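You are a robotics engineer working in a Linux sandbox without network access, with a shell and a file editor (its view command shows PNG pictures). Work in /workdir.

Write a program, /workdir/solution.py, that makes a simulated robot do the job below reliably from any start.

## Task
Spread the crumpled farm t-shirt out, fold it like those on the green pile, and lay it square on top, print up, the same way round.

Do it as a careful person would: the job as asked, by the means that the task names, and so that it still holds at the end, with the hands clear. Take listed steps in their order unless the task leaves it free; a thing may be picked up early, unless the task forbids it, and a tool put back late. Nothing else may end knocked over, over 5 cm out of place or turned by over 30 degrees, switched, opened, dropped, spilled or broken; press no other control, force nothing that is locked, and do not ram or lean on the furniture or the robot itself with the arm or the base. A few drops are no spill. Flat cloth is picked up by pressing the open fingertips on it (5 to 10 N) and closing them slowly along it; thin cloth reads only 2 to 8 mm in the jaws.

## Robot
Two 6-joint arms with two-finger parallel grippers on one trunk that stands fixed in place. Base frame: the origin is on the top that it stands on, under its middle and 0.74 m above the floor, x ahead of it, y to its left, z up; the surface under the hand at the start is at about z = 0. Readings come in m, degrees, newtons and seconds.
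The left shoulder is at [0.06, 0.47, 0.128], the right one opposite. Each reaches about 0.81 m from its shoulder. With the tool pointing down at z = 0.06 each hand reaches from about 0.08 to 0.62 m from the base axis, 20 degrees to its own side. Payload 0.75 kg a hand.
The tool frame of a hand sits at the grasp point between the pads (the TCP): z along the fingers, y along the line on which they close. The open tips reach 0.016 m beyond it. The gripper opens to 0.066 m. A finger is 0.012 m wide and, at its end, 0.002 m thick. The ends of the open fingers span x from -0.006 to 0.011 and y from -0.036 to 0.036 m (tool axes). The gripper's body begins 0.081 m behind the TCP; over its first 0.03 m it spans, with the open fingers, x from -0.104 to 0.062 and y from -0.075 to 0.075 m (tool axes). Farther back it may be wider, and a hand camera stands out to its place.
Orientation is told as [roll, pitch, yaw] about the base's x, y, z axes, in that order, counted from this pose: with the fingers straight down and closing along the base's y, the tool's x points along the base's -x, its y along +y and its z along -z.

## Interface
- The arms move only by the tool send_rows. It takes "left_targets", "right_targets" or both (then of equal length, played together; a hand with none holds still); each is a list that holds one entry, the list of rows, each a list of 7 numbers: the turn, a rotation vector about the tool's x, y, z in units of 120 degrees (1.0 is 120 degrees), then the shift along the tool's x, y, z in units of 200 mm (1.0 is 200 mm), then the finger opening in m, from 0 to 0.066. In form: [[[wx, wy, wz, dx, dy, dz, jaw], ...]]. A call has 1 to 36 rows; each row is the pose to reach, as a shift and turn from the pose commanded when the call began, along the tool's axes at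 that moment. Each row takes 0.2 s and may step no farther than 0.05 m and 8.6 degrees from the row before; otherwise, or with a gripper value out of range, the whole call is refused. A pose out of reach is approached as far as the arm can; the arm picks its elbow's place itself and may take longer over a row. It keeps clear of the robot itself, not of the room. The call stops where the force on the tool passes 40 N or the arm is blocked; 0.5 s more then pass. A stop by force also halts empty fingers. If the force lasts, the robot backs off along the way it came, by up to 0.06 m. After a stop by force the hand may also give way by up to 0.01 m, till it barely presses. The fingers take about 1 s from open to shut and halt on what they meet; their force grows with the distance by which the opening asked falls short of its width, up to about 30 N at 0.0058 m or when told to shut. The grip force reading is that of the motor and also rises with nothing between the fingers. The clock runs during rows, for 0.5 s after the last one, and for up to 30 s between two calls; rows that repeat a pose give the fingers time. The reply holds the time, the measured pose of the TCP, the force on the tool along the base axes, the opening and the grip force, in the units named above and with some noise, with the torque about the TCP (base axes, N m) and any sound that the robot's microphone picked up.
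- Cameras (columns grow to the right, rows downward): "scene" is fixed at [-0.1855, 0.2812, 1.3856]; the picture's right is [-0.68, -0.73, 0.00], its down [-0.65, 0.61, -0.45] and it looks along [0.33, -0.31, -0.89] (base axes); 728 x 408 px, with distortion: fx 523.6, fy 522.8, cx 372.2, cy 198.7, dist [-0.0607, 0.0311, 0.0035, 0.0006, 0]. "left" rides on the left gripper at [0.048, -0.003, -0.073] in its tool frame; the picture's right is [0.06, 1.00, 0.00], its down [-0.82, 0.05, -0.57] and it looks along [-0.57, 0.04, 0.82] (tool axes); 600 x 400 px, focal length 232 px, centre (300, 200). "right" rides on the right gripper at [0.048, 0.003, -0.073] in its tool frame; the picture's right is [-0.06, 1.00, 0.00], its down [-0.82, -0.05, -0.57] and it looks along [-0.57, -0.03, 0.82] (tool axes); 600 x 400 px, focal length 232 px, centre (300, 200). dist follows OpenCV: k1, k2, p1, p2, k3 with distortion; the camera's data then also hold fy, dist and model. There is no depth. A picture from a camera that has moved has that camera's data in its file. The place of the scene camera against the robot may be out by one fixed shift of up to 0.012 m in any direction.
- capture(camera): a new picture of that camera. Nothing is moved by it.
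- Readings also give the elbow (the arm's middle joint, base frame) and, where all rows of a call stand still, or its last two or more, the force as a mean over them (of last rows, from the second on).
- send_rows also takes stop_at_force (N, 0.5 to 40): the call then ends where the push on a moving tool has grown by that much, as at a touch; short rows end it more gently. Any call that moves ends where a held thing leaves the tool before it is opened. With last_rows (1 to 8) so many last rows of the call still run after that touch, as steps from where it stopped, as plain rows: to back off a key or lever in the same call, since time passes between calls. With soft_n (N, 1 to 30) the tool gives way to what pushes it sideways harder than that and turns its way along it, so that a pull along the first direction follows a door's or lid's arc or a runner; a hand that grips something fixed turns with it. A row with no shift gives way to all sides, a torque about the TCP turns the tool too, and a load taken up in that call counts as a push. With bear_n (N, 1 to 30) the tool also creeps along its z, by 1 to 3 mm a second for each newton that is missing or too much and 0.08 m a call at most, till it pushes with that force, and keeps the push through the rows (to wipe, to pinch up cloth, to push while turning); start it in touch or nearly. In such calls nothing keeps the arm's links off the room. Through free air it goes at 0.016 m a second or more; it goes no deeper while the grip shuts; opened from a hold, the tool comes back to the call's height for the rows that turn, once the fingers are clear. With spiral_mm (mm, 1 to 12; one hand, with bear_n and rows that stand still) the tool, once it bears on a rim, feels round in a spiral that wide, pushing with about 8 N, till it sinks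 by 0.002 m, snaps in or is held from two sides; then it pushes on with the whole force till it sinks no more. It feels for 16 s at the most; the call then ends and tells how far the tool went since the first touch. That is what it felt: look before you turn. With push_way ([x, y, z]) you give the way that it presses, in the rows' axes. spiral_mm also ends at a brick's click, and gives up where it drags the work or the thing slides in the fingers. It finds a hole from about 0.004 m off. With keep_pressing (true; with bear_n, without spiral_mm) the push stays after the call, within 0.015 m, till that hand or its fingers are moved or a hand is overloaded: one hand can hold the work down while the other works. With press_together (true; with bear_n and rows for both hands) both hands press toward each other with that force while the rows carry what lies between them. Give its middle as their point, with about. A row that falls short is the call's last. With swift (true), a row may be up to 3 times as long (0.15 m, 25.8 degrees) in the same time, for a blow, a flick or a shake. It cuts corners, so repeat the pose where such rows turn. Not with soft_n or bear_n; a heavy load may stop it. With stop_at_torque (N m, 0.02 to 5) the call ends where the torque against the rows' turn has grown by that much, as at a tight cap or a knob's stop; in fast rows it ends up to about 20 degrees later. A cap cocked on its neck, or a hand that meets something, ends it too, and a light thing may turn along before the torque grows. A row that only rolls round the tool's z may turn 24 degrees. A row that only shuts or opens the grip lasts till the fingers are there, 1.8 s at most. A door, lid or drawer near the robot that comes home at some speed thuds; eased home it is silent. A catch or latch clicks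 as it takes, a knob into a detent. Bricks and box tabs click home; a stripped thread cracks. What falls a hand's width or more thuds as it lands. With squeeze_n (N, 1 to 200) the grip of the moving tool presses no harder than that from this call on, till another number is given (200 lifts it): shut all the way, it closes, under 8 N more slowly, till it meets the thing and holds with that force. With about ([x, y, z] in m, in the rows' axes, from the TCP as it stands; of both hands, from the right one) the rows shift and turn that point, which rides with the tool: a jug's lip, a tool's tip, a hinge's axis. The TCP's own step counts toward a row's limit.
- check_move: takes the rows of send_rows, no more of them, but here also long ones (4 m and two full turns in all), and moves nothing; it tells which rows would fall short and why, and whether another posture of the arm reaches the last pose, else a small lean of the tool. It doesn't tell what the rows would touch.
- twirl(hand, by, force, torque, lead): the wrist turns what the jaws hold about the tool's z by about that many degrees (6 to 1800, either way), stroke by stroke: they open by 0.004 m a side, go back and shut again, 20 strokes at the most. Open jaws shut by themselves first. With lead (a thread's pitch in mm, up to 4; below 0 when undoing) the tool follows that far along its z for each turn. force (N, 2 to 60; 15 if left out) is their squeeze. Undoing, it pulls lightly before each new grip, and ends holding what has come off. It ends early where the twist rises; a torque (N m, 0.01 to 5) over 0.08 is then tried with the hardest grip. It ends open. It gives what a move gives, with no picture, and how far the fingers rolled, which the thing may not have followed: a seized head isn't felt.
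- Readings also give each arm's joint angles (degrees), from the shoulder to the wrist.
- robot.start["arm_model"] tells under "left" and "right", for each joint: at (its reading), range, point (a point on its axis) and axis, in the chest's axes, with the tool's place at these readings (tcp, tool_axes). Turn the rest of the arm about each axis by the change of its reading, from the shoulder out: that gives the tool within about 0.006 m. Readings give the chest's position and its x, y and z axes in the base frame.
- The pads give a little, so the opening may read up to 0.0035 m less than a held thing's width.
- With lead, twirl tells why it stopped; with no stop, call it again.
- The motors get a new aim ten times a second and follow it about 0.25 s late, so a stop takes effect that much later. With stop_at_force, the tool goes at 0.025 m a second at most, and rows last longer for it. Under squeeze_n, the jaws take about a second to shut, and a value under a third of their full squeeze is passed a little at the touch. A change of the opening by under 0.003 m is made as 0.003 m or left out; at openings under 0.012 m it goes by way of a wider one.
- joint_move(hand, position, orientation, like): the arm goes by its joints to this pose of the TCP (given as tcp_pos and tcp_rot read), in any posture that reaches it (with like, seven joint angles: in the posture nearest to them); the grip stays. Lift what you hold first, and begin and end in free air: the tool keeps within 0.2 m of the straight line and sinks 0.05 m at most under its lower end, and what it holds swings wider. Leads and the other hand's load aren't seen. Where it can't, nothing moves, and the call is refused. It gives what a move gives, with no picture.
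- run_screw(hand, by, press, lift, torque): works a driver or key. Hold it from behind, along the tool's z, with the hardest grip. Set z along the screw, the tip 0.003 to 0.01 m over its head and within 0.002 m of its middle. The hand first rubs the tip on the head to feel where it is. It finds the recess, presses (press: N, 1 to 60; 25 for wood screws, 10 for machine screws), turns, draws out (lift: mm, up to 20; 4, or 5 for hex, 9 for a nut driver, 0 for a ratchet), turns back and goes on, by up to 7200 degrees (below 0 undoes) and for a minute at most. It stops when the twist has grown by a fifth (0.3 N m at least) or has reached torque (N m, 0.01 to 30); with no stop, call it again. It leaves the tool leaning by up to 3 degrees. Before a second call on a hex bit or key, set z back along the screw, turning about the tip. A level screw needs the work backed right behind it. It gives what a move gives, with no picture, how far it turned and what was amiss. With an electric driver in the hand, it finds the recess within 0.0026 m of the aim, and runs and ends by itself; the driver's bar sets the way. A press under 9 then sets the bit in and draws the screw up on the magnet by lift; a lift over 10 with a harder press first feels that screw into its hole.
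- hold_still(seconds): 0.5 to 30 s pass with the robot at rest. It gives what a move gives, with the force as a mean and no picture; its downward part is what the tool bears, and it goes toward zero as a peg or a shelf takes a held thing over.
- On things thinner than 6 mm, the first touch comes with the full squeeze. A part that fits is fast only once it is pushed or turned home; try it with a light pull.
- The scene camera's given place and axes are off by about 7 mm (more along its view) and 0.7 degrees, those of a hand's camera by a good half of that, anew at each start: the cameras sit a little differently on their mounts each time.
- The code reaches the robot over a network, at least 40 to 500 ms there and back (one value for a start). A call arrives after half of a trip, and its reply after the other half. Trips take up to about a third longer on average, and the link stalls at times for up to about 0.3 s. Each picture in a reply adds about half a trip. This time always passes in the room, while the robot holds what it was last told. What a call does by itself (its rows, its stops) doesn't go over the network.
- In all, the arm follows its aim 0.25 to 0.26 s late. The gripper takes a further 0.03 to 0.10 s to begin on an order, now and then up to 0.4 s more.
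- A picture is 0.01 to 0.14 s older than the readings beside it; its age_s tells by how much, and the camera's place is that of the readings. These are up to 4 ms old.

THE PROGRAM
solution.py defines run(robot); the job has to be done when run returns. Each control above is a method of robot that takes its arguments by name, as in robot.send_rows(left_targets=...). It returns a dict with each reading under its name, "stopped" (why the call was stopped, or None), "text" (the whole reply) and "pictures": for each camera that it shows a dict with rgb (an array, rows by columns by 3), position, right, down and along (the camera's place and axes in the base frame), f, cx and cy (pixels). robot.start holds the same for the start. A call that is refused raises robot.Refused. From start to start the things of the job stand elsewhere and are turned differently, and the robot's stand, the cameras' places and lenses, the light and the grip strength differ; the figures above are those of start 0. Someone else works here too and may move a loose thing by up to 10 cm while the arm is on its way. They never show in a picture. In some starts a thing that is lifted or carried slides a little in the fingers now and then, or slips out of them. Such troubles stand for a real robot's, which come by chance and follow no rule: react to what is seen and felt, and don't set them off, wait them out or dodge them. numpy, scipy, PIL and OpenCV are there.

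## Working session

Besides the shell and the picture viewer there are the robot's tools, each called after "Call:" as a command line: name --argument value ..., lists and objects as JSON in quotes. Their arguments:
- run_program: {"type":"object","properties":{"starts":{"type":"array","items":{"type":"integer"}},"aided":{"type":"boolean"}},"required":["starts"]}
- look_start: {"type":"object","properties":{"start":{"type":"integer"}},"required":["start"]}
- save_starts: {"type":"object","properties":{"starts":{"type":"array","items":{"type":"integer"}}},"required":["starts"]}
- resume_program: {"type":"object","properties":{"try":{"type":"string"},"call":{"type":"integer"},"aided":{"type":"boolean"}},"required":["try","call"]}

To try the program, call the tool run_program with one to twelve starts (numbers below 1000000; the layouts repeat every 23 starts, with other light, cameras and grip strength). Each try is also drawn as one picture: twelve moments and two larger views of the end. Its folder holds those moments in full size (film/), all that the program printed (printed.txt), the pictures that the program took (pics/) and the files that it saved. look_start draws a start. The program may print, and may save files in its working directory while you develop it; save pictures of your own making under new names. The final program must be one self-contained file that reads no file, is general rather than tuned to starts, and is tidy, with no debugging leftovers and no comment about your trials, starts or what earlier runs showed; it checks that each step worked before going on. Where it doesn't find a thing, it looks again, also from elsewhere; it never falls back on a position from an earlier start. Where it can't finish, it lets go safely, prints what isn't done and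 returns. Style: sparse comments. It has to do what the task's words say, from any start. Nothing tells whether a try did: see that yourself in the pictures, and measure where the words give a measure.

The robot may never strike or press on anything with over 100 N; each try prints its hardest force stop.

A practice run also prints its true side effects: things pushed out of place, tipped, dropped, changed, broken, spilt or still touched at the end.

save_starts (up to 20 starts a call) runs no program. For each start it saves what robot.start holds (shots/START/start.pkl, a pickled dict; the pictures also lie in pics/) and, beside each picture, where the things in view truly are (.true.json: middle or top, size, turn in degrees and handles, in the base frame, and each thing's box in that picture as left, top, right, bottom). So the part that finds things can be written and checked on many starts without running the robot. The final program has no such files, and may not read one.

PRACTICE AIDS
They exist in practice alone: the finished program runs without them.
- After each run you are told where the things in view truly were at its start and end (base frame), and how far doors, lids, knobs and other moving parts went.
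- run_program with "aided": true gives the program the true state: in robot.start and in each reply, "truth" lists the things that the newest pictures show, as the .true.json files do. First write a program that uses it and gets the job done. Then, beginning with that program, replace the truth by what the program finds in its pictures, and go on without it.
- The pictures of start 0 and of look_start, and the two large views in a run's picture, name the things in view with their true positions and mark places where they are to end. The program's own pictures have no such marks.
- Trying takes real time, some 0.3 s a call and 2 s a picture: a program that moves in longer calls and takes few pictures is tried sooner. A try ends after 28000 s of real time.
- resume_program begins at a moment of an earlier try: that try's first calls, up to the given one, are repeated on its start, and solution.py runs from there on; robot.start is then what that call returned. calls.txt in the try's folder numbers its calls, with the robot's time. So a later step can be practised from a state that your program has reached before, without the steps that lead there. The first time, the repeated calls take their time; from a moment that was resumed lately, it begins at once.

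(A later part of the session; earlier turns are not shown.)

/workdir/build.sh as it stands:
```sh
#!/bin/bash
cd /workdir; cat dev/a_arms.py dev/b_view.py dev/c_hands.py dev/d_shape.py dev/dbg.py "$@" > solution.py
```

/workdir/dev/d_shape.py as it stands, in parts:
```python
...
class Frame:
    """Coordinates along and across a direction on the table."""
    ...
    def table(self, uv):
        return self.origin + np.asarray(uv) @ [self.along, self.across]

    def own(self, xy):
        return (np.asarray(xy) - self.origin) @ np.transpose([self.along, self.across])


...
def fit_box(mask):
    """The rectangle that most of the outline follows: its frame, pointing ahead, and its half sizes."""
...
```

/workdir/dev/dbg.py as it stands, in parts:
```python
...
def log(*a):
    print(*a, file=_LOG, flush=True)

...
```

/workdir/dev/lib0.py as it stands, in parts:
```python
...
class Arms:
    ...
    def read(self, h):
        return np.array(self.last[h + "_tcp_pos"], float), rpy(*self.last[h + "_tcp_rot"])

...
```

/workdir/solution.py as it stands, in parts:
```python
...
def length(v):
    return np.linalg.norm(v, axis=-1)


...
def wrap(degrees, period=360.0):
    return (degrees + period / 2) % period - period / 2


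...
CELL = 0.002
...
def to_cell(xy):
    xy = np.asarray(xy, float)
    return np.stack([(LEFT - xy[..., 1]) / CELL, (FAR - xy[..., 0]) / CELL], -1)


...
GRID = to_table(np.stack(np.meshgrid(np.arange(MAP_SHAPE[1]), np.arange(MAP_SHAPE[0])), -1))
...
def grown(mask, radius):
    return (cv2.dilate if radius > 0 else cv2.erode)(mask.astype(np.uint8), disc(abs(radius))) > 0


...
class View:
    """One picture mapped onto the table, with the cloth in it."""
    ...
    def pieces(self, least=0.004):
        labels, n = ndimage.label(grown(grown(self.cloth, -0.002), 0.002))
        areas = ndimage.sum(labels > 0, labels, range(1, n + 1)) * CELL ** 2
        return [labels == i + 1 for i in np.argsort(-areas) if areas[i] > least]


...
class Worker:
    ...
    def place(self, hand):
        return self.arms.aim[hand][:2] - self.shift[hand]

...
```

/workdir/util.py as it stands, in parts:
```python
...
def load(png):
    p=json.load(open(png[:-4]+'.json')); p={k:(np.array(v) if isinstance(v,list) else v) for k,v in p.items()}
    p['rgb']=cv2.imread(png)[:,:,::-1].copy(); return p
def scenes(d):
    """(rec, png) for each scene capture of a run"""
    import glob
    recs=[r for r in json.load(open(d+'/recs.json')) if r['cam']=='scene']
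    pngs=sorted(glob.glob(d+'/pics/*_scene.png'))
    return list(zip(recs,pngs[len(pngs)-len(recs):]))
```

Call:
run_program --starts '[7,12,14,18,22,21]' --aided true

```text
start 7: the program crashed; ended at 31 s after 19 calls; force stops 1, the hardest at 40 N; side effects: farm tee is still touched; picture: runs/016_start7/film.png
truly, at the start (base frame, m): green farm t-shirt middle [0.219, 0.185, 0.036], its own corners (two of the hem, then the upper outer ends) [[0.194, 0.168, 0.002], [0.227, 0.213, 0.002], [0.229, 0.273, 0.001], [0.251, 0.134, 0.001]], the middle of its top edge [0.22, 0.229, 0.056], 18% lying open; castings tin middle [0.552, -0.46, 0.37], turned -82.0 degrees; castings tin middle [0.544, -0.388, 0.37], turned -83.0 degrees; castings tin middle [0.551, -0.316, 0.37], turned -94.0 degrees; castings tin middle [0.545, -0.244, 0.37], turned -99.0 degrees; worm tea bottle middle [0.548, 0.14, 0.395], turned -90.0 degrees; castings tin middle [0.551, -0.172, 0.37], turned -91.0 degrees; folded green t-shirt middle [0.153, -0.233, 0.031], turned -89.0 degrees; folded green t-shirt middle [0.151, -0.23, 0.01], turned -91.0 degrees; worm tea bottle middle [0.549, 0.08, 0.395], turned -99.0 degrees; worm tea bottle middle [0.546, -0.1, 0.395], turned -82.0 degrees
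truly, at the end (base frame, m): green farm t-shirt middle [0.219, 0.187, 0.035], its own corners (two of the hem, then the upper outer ends) [[0.194, 0.169, 0.002], [0.227, 0.213, 0.002], [0.215, 0.281, 0.006], [0.251, 0.134, 0.001]], the middle of its top edge [0.22, 0.236, 0.051], 18% lying open; castings tin middle [0.552, -0.46, 0.37], turned -82.0 degrees; castings tin middle [0.544, -0.388, 0.37], turned -83.0 degrees; castings tin middle [0.551, -0.316, 0.37], turned -94.0 degrees; castings tin middle [0.545, -0.244, 0.37], turned -99.0 degrees; castings tin middle [0.551, -0.172, 0.37], turned -91.0 degrees; folded green t-shirt middle [0.153, -0.233, 0.031], turned -89.0 degrees; folded green t-shirt middle [0.151, -0.23, 0.01], turned -91.0 degrees; worm tea bottle middle [0.546, -0.1, 0.395], turned -82.0 degrees
Traceback (most recent call last):
  File "solution.py", line 705, in run
    A.go({h: pose(), "rows": 2}, {h: pose(jaw=0)}, exact=True, bear_n=6, push_way=down, squeeze_n=sq); say(f"new {sq}")
    ~~~~^^^^^^^^^^^^^^^^^^^^^^^^^^^^^^^^^^^^^^^^^^^^^^^^^^^^^^^^^^^^^^^^^^^^^^^^^^^^^^^^^^^^^^^^^^^^^
  File "solution.py", line 164, in go
    self._send({h: rows[h][part] for h in hands}, options)
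    ~~~~~~~~~~^^^^^^^^^^^^^^^^^^^^^^^^^^^^^^^^^^^^^^^^^^^^
  File "solution.py", line 220, in _send
    raise Trouble(str(trouble))
<run_path>.Trouble: stopped in row 3 (left hand): the force on the tool passed its limit at 40 N (the readings are from after the stop); the commanded pose is now the measured one

start 12: the program ran to its end; ended at 41 s after 19 calls; force stops 0; side effects: farm tee is still touched; picture: runs/016_start12/film.png
truly, at the start (base frame, m): green farm t-shirt middle [0.166, 0.166, 0.036], its own corners (two of the hem, then the upper outer ends) [[0.16, 0.137, 0.002], [0.152, 0.192, 0.002], [0.111, 0.236, 0.001], [0.225, 0.153, 0.001]], the middle of its top edge [0.136, 0.198, 0.056], 17% lying open; castings tin middle [0.552, -0.46, 0.37], turned -82.0 degrees; castings tin middle [0.544, -0.388, 0.37], turned -83.0 degrees; castings tin middle [0.551, -0.316, 0.37], turned -94.0 degrees; castings tin middle [0.545, -0.244, 0.37], turned -99.0 degrees; castings tin middle [0.551, -0.172, 0.37], turned -91.0 degrees; worm tea bottle middle [0.548, 0.14, 0.395], turned -90.0 degrees; folded green t-shirt middle [0.153, -0.233, 0.031], turned -89.0 degrees; folded green t-shirt middle [0.151, -0.23, 0.01], turned -91.0 degrees; worm tea bottle middle [0.546, -0.1, 0.395], turned -82.0 degrees; worm tea bottle middle [0.549, 0.08, 0.395], turned -99.0 degrees
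truly, at the end (base frame, m): green farm t-shirt middle [0.166, 0.167, 0.035], its own corners (two of the hem, then the upper outer ends) [[0.16, 0.137, 0.002], [0.152, 0.192, 0.002], [0.112, 0.24, 0.001], [0.225, 0.153, 0.001]], the middle of its top edge [0.136, 0.2, 0.052], 17% lying open; castings tin middle [0.552, -0.46, 0.37], turned -82.0 degrees; castings tin middle [0.544, -0.388, 0.37], turned -83.0 degrees; castings tin middle [0.551, -0.316, 0.37], turned -94.0 degrees; castings tin middle [0.545, -0.244, 0.37], turned -99.0 degrees; castings tin middle [0.551, -0.172, 0.37], turned -91.0 degrees; folded green t-shirt middle [0.153, -0.233, 0.031], turned -89.0 degrees; folded green t-shirt middle [0.151, -0.23, 0.01], turned -91.0 degrees; worm tea bottle middle [0.546, -0.1, 0.395], turned -82.0 degrees

start 14: the program ran to its end; ended at 41 s after 19 calls; force stops 0; side effects: farm tee is still touched; picture: runs/016_start14/film.png
truly, at the start (base frame, m): green farm t-shirt middle [0.229, 0.176, 0.036], its own corners (two of the hem, then the upper outer ends) [[0.21, 0.153, 0.002], [0.229, 0.205, 0.002], [0.216, 0.263, 0.001], [0.274, 0.135, 0.001]], the middle of its top edge [0.219, 0.218, 0.056], 17% lying open; castings tin middle [0.552, -0.46, 0.37], turned -82.0 degrees; castings tin middle [0.544, -0.388, 0.37], turned -83.0 degrees; castings tin middle [0.551, -0.316, 0.37], turned -94.0 degrees; castings tin middle [0.545, -0.244, 0.37], turned -99.0 degrees; worm tea bottle middle [0.548, 0.14, 0.395], turned -90.0 degrees; castings tin middle [0.551, -0.172, 0.37], turned -91.0 degrees; worm tea bottle middle [0.549, 0.08, 0.395], turned -99.0 degrees; folded green t-shirt middle [0.153, -0.233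, 0.031], turned -89.0 degrees; folded green t-shirt middle [0.151, -0.23, 0.01], turned -91.0 degrees; worm tea bottle middle [0.547, 0.02, 0.395], turned -95.0 degrees; worm tea bottle middle [0.546, -0.1, 0.395], turned -82.0 degrees
truly, at the end (base frame, m): green farm t-shirt middle [0.229, 0.177, 0.035], its own corners (two of the hem, then the upper outer ends) [[0.21, 0.153, 0.002], [0.229, 0.205, 0.002], [0.203, 0.269, 0.006], [0.274, 0.135, 0.001]], the middle of its top edge [0.22, 0.225, 0.052], 17% lying open; castings tin middle [0.552, -0.46, 0.37], turned -82.0 degrees; castings tin middle [0.544, -0.388, 0.37], turned -83.0 degrees; castings tin middle [0.551, -0.316, 0.37], turned -94.0 degrees; castings tin middle [0.545, -0.244, 0.37], turned -99.0 degrees; castings tin middle [0.551, -0.172, 0.37], turned -91.0 degrees; folded green t-shirt middle [0.153, -0.233, 0.031], turned -89.0 degrees; folded green t-shirt middle [0.151, -0.23, 0.01], turned -91.0 degrees; worm tea bottle middle [0.546, -0.1, 0.395], turned -82.0 degrees

start 18: the program ran to its end; ended at 39 s after 19 calls; force stops 0; side effects: farm tee is still touched; picture: runs/016_start18/film.png
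truly, at the start (base frame, m): green farm t-shirt middle [0.266, 0.244, 0.036], its own corners (two of the hem, then the upper outer ends) [[0.252, 0.217, 0.002], [0.259, 0.272, 0.002], [0.232, 0.326, 0.001], [0.319, 0.215, 0.001]], the middle of its top edge [0.246, 0.283, 0.056], 17% lying open; folded green t-shirt middle [0.203, -0.233, 0.031], turned -89.0 degrees; folded green t-shirt middle [0.201, -0.23, 0.01], turned -91.0 degrees; worm tea bottle middle [0.598, 0.14, 0.395], turned -90.0 degrees
truly, at the end (base frame, m): green farm t-shirt middle [0.265, 0.244, 0.035], its own corners (two of the hem, then the upper outer ends) [[0.252, 0.217, 0.002], [0.259, 0.272, 0.002], [0.222, 0.329, 0.001], [0.319, 0.215, 0.001]], the middle of its top edge [0.237, 0.284, 0.053], 17% lying open; folded green t-shirt middle [0.203, -0.233, 0.031], turned -89.0 degrees; folded green t-shirt middle [0.201, -0.23, 0.01], turned -91.0 degrees

start 22: the program ran to its end; ended at 54 s after 19 calls; force stops 0; side effects: farm tee is still touched; picture: runs/016_start22/film.png
truly, at the start (base frame, m): green farm t-shirt middle [0.269, 0.183, 0.036], its own corners (two of the hem, then the upper outer ends) [[0.248, 0.162, 0.002], [0.272, 0.212, 0.002], [0.263, 0.271, 0.001], [0.311, 0.139, 0.001]], the middle of its top edge [0.262, 0.226, 0.056], 17% lying open; folded green t-shirt middle [0.203, -0.233, 0.031], turned -89.0 degrees; folded green t-shirt middle [0.201, -0.23, 0.01], turned -91.0 degrees; worm tea bottle middle [0.598, 0.14, 0.395], turned -90.0 degrees
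truly, at the end (base frame, m): green farm t-shirt middle [0.273, 0.182, 0.035], its own corners (two of the hem, then the upper outer ends) [[0.248, 0.162, 0.002], [0.272, 0.211, 0.002], [0.291, 0.253, 0.001], [0.311, 0.139, 0.001]], the middle of its top edge [0.271, 0.223, 0.05], 17% lying open; folded green t-shirt middle [0.203, -0.233, 0.031], turned -89.0 degrees; folded green t-shirt middle [0.201, -0.23, 0.01], turned -91.0 degrees

start 21: the program ran to its end; ended at 36 s after 19 calls; force stops 0; side effects: farm tee is still touched; picture: runs/016_start21/film.png
truly, at the start (base frame, m): green farm t-shirt middle [0.233, 0.218, 0.036], its own corners (two of the hem, then the upper outer ends) [[0.216, 0.193, 0.002], [0.231, 0.246, 0.002], [0.212, 0.303, 0.001], [0.282, 0.181, 0.001]], the middle of its top edge [0.219, 0.259, 0.056], 17% lying open; castings tin middle [0.551, -0.316, 0.37], turned -94.0 degrees; castings tin middle [0.545, -0.244, 0.37], turned -99.0 degrees; worm tea bottle middle [0.548, 0.14, 0.395], turned -90.0 degrees; castings tin middle [0.551, -0.172, 0.37], turned -91.0 degrees; folded green t-shirt middle [0.153, -0.233, 0.031], turned -89.0 degrees; folded green t-shirt middle [0.151, -0.23, 0.01], turned -91.0 degrees; worm tea bottle middle [0.549, 0.08, 0.395], turned -99.0 degrees
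truly, at the end (base frame, m): green farm t-shirt middle [0.231, 0.219, 0.034], its own corners (two of the hem, then the upper outer ends) [[0.216, 0.193, 0.002], [0.231, 0.246, 0.002], [0.2, 0.306, 0.0], [0.282, 0.181, 0.001]], the middle of its top edge [0.212, 0.266, 0.047], 17% lying open; castings tin middle [0.551, -0.316, 0.37], turned -94.0 degrees; castings tin middle [0.545, -0.244, 0.37], turned -99.0 degrees; castings tin middle [0.551, -0.172, 0.37], turned -91.0 degrees; folded green t-shirt middle [0.153, -0.233, 0.031], turned -89.0 degrees; folded green t-shirt middle [0.151, -0.23, 0.01], turned -91.0 degrees
```

```bash
cd /workdir; for s in 7 12 14 18 22 21; do echo -n "$s: "; grep "^G " runs/016_start$s/log.txt | cut -c3- | tr '\n' '|'; echo; done; tail -12 runs/016_start7/log.txt | cut -c1-220;  tail -12 runs/016_start22/log.txt | cut -c1-220
```

```text
7: 28 0.0026 23.0|then 15 0.0027 14.3|then 200 0.0026 23.1|then 18 0.0026 23.4|new 12 0.0029 11.9|new 16 0.0027 14.2|new 20 0.0027 22.9|new 24 0.0027 23.0|
12: 28 0.005 5.3|then 15 0.0042 13.0|then 200 0.004 21.0|then 18 0.004 21.0|new 12 0.0042 13.4|new 16 0.0038 20.5|new 20 0.0038 20.6|new 24 0.0038 21.2|new 28 0.0036 20.9|
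14: 28 0.0031 21.8|then 15 0.0031 13.7|then 200 0.0031 21.9|then 18 0.0031 22.0|new 12 0.0035 12.7|new 16 0.0035 14.1|new 20 0.0043 4.7|new 24 0.0031 22.4|new 28 0.0031 22.2|
18: 28 0.0036 31.4|then 15 0.004 16.6|then 200 0.0036 30.5|then 18 0.004 19.6|new 12 0.0086 6.4|new 16 0.0036 30.5|new 20 0.004 18.9|new 24 0.0036 30.7|new 28 0.0036 31.5|
22: 28 0.0031 27.1|then 15 0.0034 16.8|then 200 0.0031 27.6|then 18 0.0034 16.9|new 12 0.0036 11.6|new 16 0.0031 16.9|new 20 0.0029 16.9|new 24 0.0027 27.1|new 28 0.0032 7.2|
21: 28 0.0034 32.7|then 15 0.0038 16.5|then 200 0.0034 32.8|then 18 0.0038 18.4|new 12 0.0043 14.0|new 16 0.0038 17.6|new 20 0.0036 21.3|new 24 0.0034 20.8|new 28 0.0031 32.6|
G new 12 0.0029 11.9
#12 send_rows t=17.8 wall=65 stop=None [] | l p=[0.2272, 0.2857, 0.0164] r=[0.0, 0.6, -122.9] F=[-1.5, -0.5, 1.6] w=0.0301 g=0.2 
#13 send_rows t=20.6 wall=78 stop=None ['bear_n', 'push_way', 'squeeze_n'] | l p=[0.2276, 0.286, 0.0161] r=[0.2, 0.6, -122.9] F=[-5.5, 4.8, 16.2] w=0.0027 g=14.2 
G new 16 0.0027 14.2
#14 send_rows t=21.8 wall=84 stop=None [] | l p=[0.2336, 0.2811, 0.0167] r=[1.8, 0.2, -122.9] F=[2.3, -1.5, 4.5] w=0.0287 g=0.0 
#15 send_rows t=24.9 wall=97 stop=None ['bear_n', 'push_way', 'squeeze_n'] | l p=[0.227, 0.2867, 0.016] r=[-0.3, 0.6, -123.1] F=[-5.3, 4.3, 15.7] w=0.0027 g=22.9 
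G new 20 0.0027 22.9
#16 send_rows t=26.1 wall=103 stop=None [] | l p=[0.2324, 0.2826, 0.0165] r=[1.4, 0.5, -123.3] F=[2.0, -1.9, 4.7] w=0.0289 g=0.0 
#17 send_rows t=27.7 wall=111 stop=None ['bear_n', 'push_way', 'squeeze_n'] | l p=[0.2233, 0.2892, 0.0158] r=[-0.9, 0.6, -122.9] F=[-5.7, 4.3, 6.0] w=0.0027 g=23.0 
G new 24 0.0027 23.0
#18 send_rows t=29.0 wall=116 stop=None [] | l p=[0.2265, 0.2882, 0.0172] r=[-0.3, 0.9, -123.2] F=[-0.9, 2.4, -0.5] w=0.0298 g=0.0 
#19 send_rows t=30.5 wall=124 stop=stopped in row 3 (left hand): the force on the tool passed its limit at 40 N (the readings are from after the stop); the commanded pose is now the measured one ['bear_n', 'push_way', 's
#12 send_rows t=29.8 wall=113 stop=None [] | l p=[0.2706, 0.2608, 0.0169] r=[1.9, 0.2, -116.6] F=[1.6, -1.5, 0.4] w=0.0303 g=0.0 
#13 send_rows t=33.1 wall=131 stop=None ['bear_n', 'push_way', 'squeeze_n'] | l p=[0.2744, 0.2584, 0.0165] r=[1.4, 0.1, -116.5] F=[2.5, -1.2, 8.2] w=0.0031 g=16.9 
G new 16 0.0031 16.9
#14 send_rows t=35.6 wall=144 stop=None [] | l p=[0.2757, 0.2577, 0.017] r=[1.9, 0.1, -116.5] F=[1.8, -1.4, 0.9] w=0.0298 g=0.0 
#15 send_rows t=38.6 wall=163 stop=None ['bear_n', 'push_way', 'squeeze_n'] | l p=[0.28, 0.2559, 0.0165] r=[1.3, 0.3, -116.4] F=[2.3, 0.3, 10.2] w=0.0029 g=16.9 
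G new 20 0.0029 16.9
#16 send_rows t=41.5 wall=178 stop=None [] | l p=[0.2793, 0.256, 0.0169] r=[1.3, 0.3, -116.5] F=[0.7, -1.1, 0.5] w=0.0299 g=0.0 
#17 send_rows t=44.0 wall=193 stop=None ['bear_n', 'push_way', 'squeeze_n'] | l p=[0.2845, 0.2535, 0.0165] r=[1.3, 0.2, -116.3] F=[-0.4, 0.4, 7.4] w=0.0027 g=27.1 
G new 24 0.0027 27.1
#18 send_rows t=46.9 wall=205 stop=None [] | l p=[0.284, 0.2537, 0.0169] r=[1.2, 0.2, -116.3] F=[0.2, 0.0, 2.0] w=0.0292 g=0.1 
#19 send_rows t=53.3 wall=242 stop=None ['bear_n', 'push_way', 'squeeze_n'] | l p=[0.2892, 0.2509, 0.0167] r=[1.2, 0.4, -116.3] F=[1.2, 0.4, 7.5] w=0.0032 g=7.2 
G new 28 0.0032 7.2
```

```bash
cd /workdir; cat util.py
cat > dev/d_print.py <<'E'


def sampled(image, frame, half):
    """The part of a map round a frame's origin, turned so that the frame's axis points up."""
    u, v = (CELL * np.arange(n, -n - 1, -1) for n in np.round(np.asarray(half) / CELL).astype(int))
    cells = to_cell(frame.table(np.stack(np.meshgrid(u, v, indexing="ij"), -1))).astype(np.float32)
    return cv2.remap(image.astype(np.float32), cells[..., 0], cells[..., 1], cv2.INTER_LINEAR)


def ink(view):
    """How much redder and bluer than the cloth each place on it is."""
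    on_cloth = grown(grown(view.green, 0.016), -0.02) & ~grown(view.dark, 0.002)
    colour = cv2.GaussianBlur(view.rgb[..., ::2].astype(np.float32), (0, 0), 1.0)
    return (colour - np.median(colour[view.green], axis=0) - 0.05).clip(0) * on_cloth[..., None]


class Print:
    """The print on the pile's top shirt, to find the same print elsewhere."""

    HALF = np.array([0.056, 0.066])

    def __init__(self, view, pile):
        logo = pile.own(GRID[view.orange & (length(GRID - pile.origin) < 0.1)].mean(0))
        self.place = logo - [0.026, 0]
        self.image = sampled(ink(view), Frame(pile.table(self.place), pile.angle), self.HALF)
        self.image -= self.image.mean((0, 1))

    def find(self, view, near, reach=0.05, turn=20):
        """The frame of a folded shirt with its print where the view shows one, and how alike the two prints are."""
        image, best = ink(view), (-1,)
        for angle in near.angle + np.arange(-turn, turn + 0.1, 1.0 if turn < 30 else 3.0):
            frame = Frame(near.table(self.place) if turn < 90 else near.origin, angle)
            match = cv2.matchTemplate(sampled(image, frame, self.HALF + reach), self.image, cv2.TM_CCOEFF_NORMED)
            cell = np.unravel_index(match.argmax(), match.shape)
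            if match[cell] > best[0]:
                best = match[cell], Frame(frame.table(CELL * (np.array(match.shape) // 2 - cell) - self.place), angle)
        return best[1], best[0]
E
sed -i 's#dev/d_shape.py dev/dbg.py#dev/d_shape.py dev/d_print.py dev/dbg.py#' build.sh; ./build.sh dev/e10.py
cat > /tmp/pm.py <<'E'
import sys,os,glob,json,re; sys.path.insert(0,'/workdir'); os.makedirs('/tmp/t',exist_ok=True); os.chdir('/tmp/t')
import solution as S, util, numpy as np, time
for run,s in [('015',k) for k in (11,12,14,16,18,19,20,21,22,23)]+[('014',k) for k in (17,5,15,6)]:
    d=f'/workdir/runs/{run}_start{s}'; P={r['n']:(r,p) for r,p in util.scenes(d)}
    L=open(d+'/log.txt').read().split('\n')
    pic=util.load(P[1][1]); v=S.View(pic); pm=S.grown([m for m in v.pieces() if S.GRID[m][:,1].mean()<-0.1][0],0.006)
    pile,size=S.fit_box(S.View(pic,0.02).cloth&S.View(pic,0.031).cloth&pm)
    pr=S.Print(S.View(pic,0.042),pile); out=f'{run} {s} place {pr.place.round(3)}'
    for i,l in enumerate(L):
        m=re.match(r'PACKET|   SEEN (\w+)',l)
        if not m: continue
        n=int(L[i-1].split()[0][1:]); pic=util.load(P[n][1]); name=m[1] or 'packet'
        t=[t for t in P[n][0]['truth'] if t['name']=='green farm t-shirt'][0]
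        if name=='packet':
            box,half=S.fit_box([m for m in S.View(pic,0.012).pieces() if not (m&pm).any()][0])
            t0=time.time(); f,q=pr.find(S.View(pic,0.035),box,0.07,180); out+=f' | pk {box.own(f.origin).round(3)} {S.wrap(f.angle-box.angle):.0f} q={q:.2f}'
        else:
            near=S.Frame(pile.table([{'slid':0.26,'short':0.025}.get(name,0),0]),pile.angle)
            f,q=pr.find(S.View(pic,0.04 if name=='slid' else 0.077),near); out+=f' | {name} {pile.own(f.origin).round(3)} {f.angle-pile.angle:.0f} q={q:.2f}'
    print(out.replace('[ ','[').replace('0.0','.0'))
E
python3 /tmp/pm.py
```

```text
import pickle, json, numpy as np, cv2
def project(p, P):
    P=np.asarray(P,float); d=P-np.asarray(p['position'])
    z=d@np.asarray(p['along']); x=d@np.asarray(p['right'])/z; y=d@np.asarray(p['down'])/z
    if 'dist' in p:
        k1,k2,p1,p2,k3=p['dist']; r=x*x+y*y; g=1+k1*r+k2*r*r+k3*r**3
        x,y=x*g+2*p1*x*y+p2*(r+2*x*x), y*g+p1*(r+2*y*y)+2*p2*x*y
    return np.stack([p['f']*x+p['cx'],p.get('fy',p['f'])*y+p['cy']],-1)
def top(p,z=0,x0=-0.15,x1=0.7,y0=-0.7,y1=0.7,res=0.001,grid=True):
    xs=np.arange(x1,x0,-res); ys=np.arange(y1,y0,-res)
    X,Y=np.meshgrid(xs,ys,indexing='ij')
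    uv=project(p,np.stack([X,Y,np.full_like(X,z)],-1)).astype(np.float32)
    im=cv2.remap(p['rgb'][:,:,::-1].copy(),uv[...,0],uv[...,1],cv2.INTER_CUBIC)
    if grid:
        for x in np.arange(np.ceil(x0*10)/10,x1,0.1):
            r=int((x1-x)/res); im[min(r,len(im)-1),::4]=(255,0,0); cv2.putText(im,f'{x:.1f}',(0,r),0,0.45,(0,255,255),1)
        for y in np.arange(np.ceil(y0*10)/10,y1,0.1):
            c=int((y1-y)/res); im[::4,min(c,im.shape[1]-1)]=(255,0,0); cv2.putText(im,f'{y:.1f}',(c,12),0,0.45,(0,255,255),1)
    return im
def load(png):
    p=json.load(open(png[:-4]+'.json')); p={k:(np.array(v) if isinstance(v,list) else v) for k,v in p.items()}
    p['rgb']=cv2.imread(png)[:,:,::-1].copy(); return p
def scenes(d):
    """(rec, png) for each scene capture of a run"""
    import glob
    recs=[r for r in json.load(open(d+'/recs.json')) if r['cam']=='scene']
    pngs=sorted(glob.glob(d+'/pics/*_scene.png'))
    return list(zip(recs,pngs[len(pngs)-len(recs):]))
015 11 place [-.042  0.   ] | pk [-.028  .003] -3 q=0.75 | slid [0.233 -.009] -10 q=0.56 | short [-.003 -.025] -9 q=0.65 | there [-.026 -.027] -9 q=0.60 | done [-.035 -.023] -17 q=0.81
015 12 place [-.042  .002] | pk [.001 -.012] -3 q=0.93 | slid [0.278 -.003] -5 q=0.57 | short [.03  -.002] -15 q=0.44 | there [.013 .016] -4 q=0.41 | done [.003 -.024] -15 q=0.90
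015 14 place [-.042 -0.   ] | pk [-.01 -.01] 0 q=0.93 | slid [0.225 -.007] 5 q=0.60 | short [.009 .005] -2 q=0.49 | there [-.014  .033] -3 q=0.34 | done [-.014 -.018] 0 q=0.92
015 16 place [-.042  .001] | pk [.06  -.021] 78 q=0.43 | slid [0.219 -.012] -6 q=0.66 | short [-.018 -.025] -20 q=0.53 | there [-.044 -.023] -19 q=0.45 | done [-.043 -.012] -14 q=0.72
015 18 place [-.042  .001] | pk [.004 -.006] -6 q=0.93 | slid [0.272 .001] -3 q=0.63 | short [.033 0.   ] -2 q=0.62 | there [.016 -.006] -8 q=0.58 | done [.014 -.003] -9 q=0.90
015 19 place [-.041  .001] | pk [-.005  .005] 6 q=0.70 | slid [0.254 -.003] -12 q=0.63 | short [.022 .035] 1 q=0.48 | there [.007 .029] -6 q=0.47 | done [-.002  .013] -2 q=0.79
015 20 place [-.042  .001] | pk [-.03  -.009] -9 q=0.64 | slid [0.204 .025] 14 q=0.32 | short [-.004 -.004] -10 q=0.56 | there [-.025  .001] -18 q=0.60 | done [-.031  .012] -13 q=0.75
015 21 place [-.042  .001] | pk [-.002 -.007] 0 q=0.92 | slid [0.256 .005] 13 q=0.67 | short [.021 -.006] 3 q=0.49 | there [-.011 -.002] -19 q=0.46 | done [-.002 -0.   ] 5 q=0.90
015 22 place [-.042  .001] | pk [-.01   .004] -3 q=0.91 | slid [0.262 -.037] 20 q=0.31 | short [-.026  .007] 5 q=0.59 | there [-.032  .021] -6 q=0.53 | done [-.031  .046] -1 q=0.35
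015 23 place [-.042 -0.   ] | pk [-.029 -.009] -6 q=0.72 | slid [0.208 .008] 14 q=0.34 | short [-.006  .003] -16 q=0.38 | there [-.032  .003] -20 q=0.25 | done [-.028 -.002] -2 q=0.74
014 17 place [-.042 -.001] | pk [-.004  .005] 3 q=0.93 | slid [0.252 .013] 1 q=0.66 | short [.035 .018] 0 q=0.49 | there [.007 .021] -3 q=0.56 | done [0. 0.] 0 q=0.84
014 5 place [-.042  .001] | pk [-.006  .003] -3 q=0.88 | slid [0.232 .012] -2 q=0.74 | short [.022 .028] -6 q=0.40 | there [-.02   .008] -12 q=0.52 | done [-.021  .007] -9 q=0.86
014 15 place [-.042  .001] | pk [0.    .007] 15 q=0.64 | slid [0.316 .001] 20 q=0.25 | short [.03  .008] -20 q=0.46 | there [.01  .035] -3 q=0.48 | done [.005 -.007] -9 q=0.88
014 6 place [-.042  0.   ] | pk [-.006 -.016] 0 q=0.89 | slid [0.246 .006] 0 q=0.61 | short [-.007  .002] 0 q=0.60 | there [-.013  .011] -6 q=0.24 | done [-.01  -.028] -4 q=0.86
```

```bash
cd /workdir; cat > dev/d_print.py <<'E'


def sampled(image, frame, half):
    """The part of a map round a frame's origin, turned so that the frame's axis points up."""
    u, v = (CELL * np.arange(n, -n - 1, -1) for n in np.round(np.asarray(half) / CELL).astype(int))
    cells = to_cell(frame.table(np.stack(np.meshgrid(u, v, indexing="ij"), -1))).astype(np.float32)
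    return cv2.remap(image.astype(np.float32), cells[..., 0], cells[..., 1], cv2.INTER_LINEAR)


def ink(view):
    """How much redder and bluer than the cloth each place on it is, and where no arm hides it."""
    clear = ~grown(grown(grown(view.dark, 0.008), -0.012), 0.008)
    on_cloth = grown(grown(view.green, 0.016), -0.02)
    colour = cv2.GaussianBlur(view.rgb[..., ::2].astype(np.float32), (0, 0), 1.0)
    return (colour - np.median(colour[view.green], axis=0) - 0.05).clip(0) * (on_cloth & clear)[..., None], clear


class Print:
    """The print on the pile's top shirt, to find the same print elsewhere."""

    HALF = np.array([0.056, 0.066])

    def __init__(self, view, pile):
        logo = pile.own(GRID[view.orange & (length(GRID - pile.origin) < 0.1)].mean(0))
        self.place = logo - [0.026, 0]
        self.image = sampled(ink(view)[0], Frame(pile.table(self.place), pile.angle), self.HALF)

    def find(self, view, near, reach=0.04, turn=20):
        """The frame of a folded shirt with its print where the view shows one, and how alike the two prints are."""
        def summed(image, weights):
            return cv2.matchTemplate(image, weights, cv2.TM_CCORR)
        (image, clear), best = ink(view), (-1,)
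        strength = (self.image ** 2).sum(-1)
        for angle in near.angle + np.arange(-turn, turn + 0.1, 1.0 if turn < 30 else 2.0):
            frame = Frame(near.table(self.place) if turn < 90 else near.origin, angle)
            part = sampled(image, frame, self.HALF + reach)
            shown = summed(sampled(clear, frame, self.HALF + reach), strength).clip(1e-6)
            seen = summed((part ** 2).sum(-1), np.ones_like(strength)).clip(0) + 0.02 * strength.sum()
            match = summed(part, self.image) / np.sqrt(shown * seen) * (shown / strength.sum()) ** 0.15
            cell = np.unravel_index(match.argmax(), match.shape)
            if match[cell] > best[0]:
                best = match[cell], Frame(frame.table(CELL * (np.array(match.shape) // 2 - cell) - self.place), angle)
        return best[1], best[0]
E
./build.sh dev/e10.py; python3 /tmp/pm.py
```

```text
015 11 place [-.042  0.   ] | pk [-.028  .002] -4 q=0.82 | slid [0.235 -.008] -6 q=0.69 | short [-.002 -.024] -8 q=0.81 | there [-.026 -.027] -8 q=0.76 | done [-.035 -.023] -17 q=0.84
015 12 place [-.042  .002] | pk [.001 -.014] -4 q=0.94 | slid [0.278 -.005] -7 q=0.70 | short [.031 -.003] -13 q=0.60 | there [.005 -.009] -20 q=0.54 | done [.003 -.024] -15 q=0.91
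015 14 place [-.042 -0.   ] | pk [-.01 -.01] 0 q=0.94 | slid [0.225 -.009] 5 q=0.80 | short [.009 .005] -2 q=0.65 | there [-.011 -.015] 5 q=0.52 | done [-.014 -.018] 0 q=0.93
015 16 place [-.042  .001] | pk [-.023 -.02 ] -22 q=0.52 | slid [0.219 -.01 ] -5 q=0.73 | short [-.017 -.023] -19 q=0.65 | there [-.043 -.023] -18 q=0.46 | done [-.043 -.012] -14 q=0.76
015 18 place [-.042  .001] | pk [.004 -.006] -6 q=0.94 | slid [0.27  .004] 0 q=0.75 | short [.033 0.   ] -2 q=0.71 | there [.016 -.006] -8 q=0.73 | done [.014 -.003] -9 q=0.91
015 19 place [-.041  .001] | pk [-.007  .003] 4 q=0.78 | slid [0.254 -.003] -11 q=0.72 | short [.022 .041] 1 q=0.61 | there [-.002 -.014] -12 q=0.59 | done [-.002  .013] -2 q=0.84
015 20 place [-.042  .001] | pk [-.03  -.007] -8 q=0.72 | slid [0.207 .036] 20 q=0.48 | short [-.002 -.005] -10 q=0.69 | there [-.026 -.001] -17 q=0.67 | done [-.031  .012] -13 q=0.79
015 21 place [-.042  .001] | pk [-.002 -.007] -2 q=0.94 | slid [0.256 .005] 13 q=0.82 | short [.024 -.006] 8 q=0.67 | there [-.006  .003] -4 q=0.57 | done [-.002 -0.   ] 5 q=0.92
015 22 place [-.042  .001] | pk [-.01   .002] -4 q=0.93 | slid [0.272 -.062] -20 q=0.40 | short [-.023  .025] 19 q=0.46 | there [-.031  .021] -7 q=0.32 | done [.023 -.039] 1 q=0.39
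015 23 place [-.042 -0.   ] | pk [-.029 -.009] -6 q=0.78 | slid [0.23  .027] -5 q=0.41 | short [.004 -.006] 6 q=0.48 | there [-.015  .005] 15 q=0.31 | done [-.028 -.002] -2 q=0.77
014 17 place [-.042 -.001] | pk [-.004  .003] 2 q=0.94 | slid [0.252 .013] 1 q=0.73 | short [.035 .018] 0 q=0.61 | there [.007 .024] -2 q=0.64 | done [0. 0.] 0 q=0.87
014 5 place [-.042  .001] | pk [-.006  .003] -2 q=0.91 | slid [0.232 .014] -2 q=0.82 | short [.023 .034] -9 q=0.56 | there [-.021  .009] -16 q=0.60 | done [-.021  .007] -9 q=0.88
014 15 place [-.042  .001] | pk [-0.     .007] 16 q=0.73 | slid [0.303 .004] -14 q=0.34 | short [.033 .012] -14 q=0.58 | there [.003 -.007] -9 q=0.62 | done [.005 -.007] -9 q=0.90
014 6 place [-.042  0.   ] | pk [-.006 -.016] 0 q=0.91 | slid [0.247 -.017] 2 q=0.74 | short [-.007  .002] 0 q=0.75 | there [-.009  .018] 4 q=0.28 | done [-.01  -.028] -4 q=0.88
```

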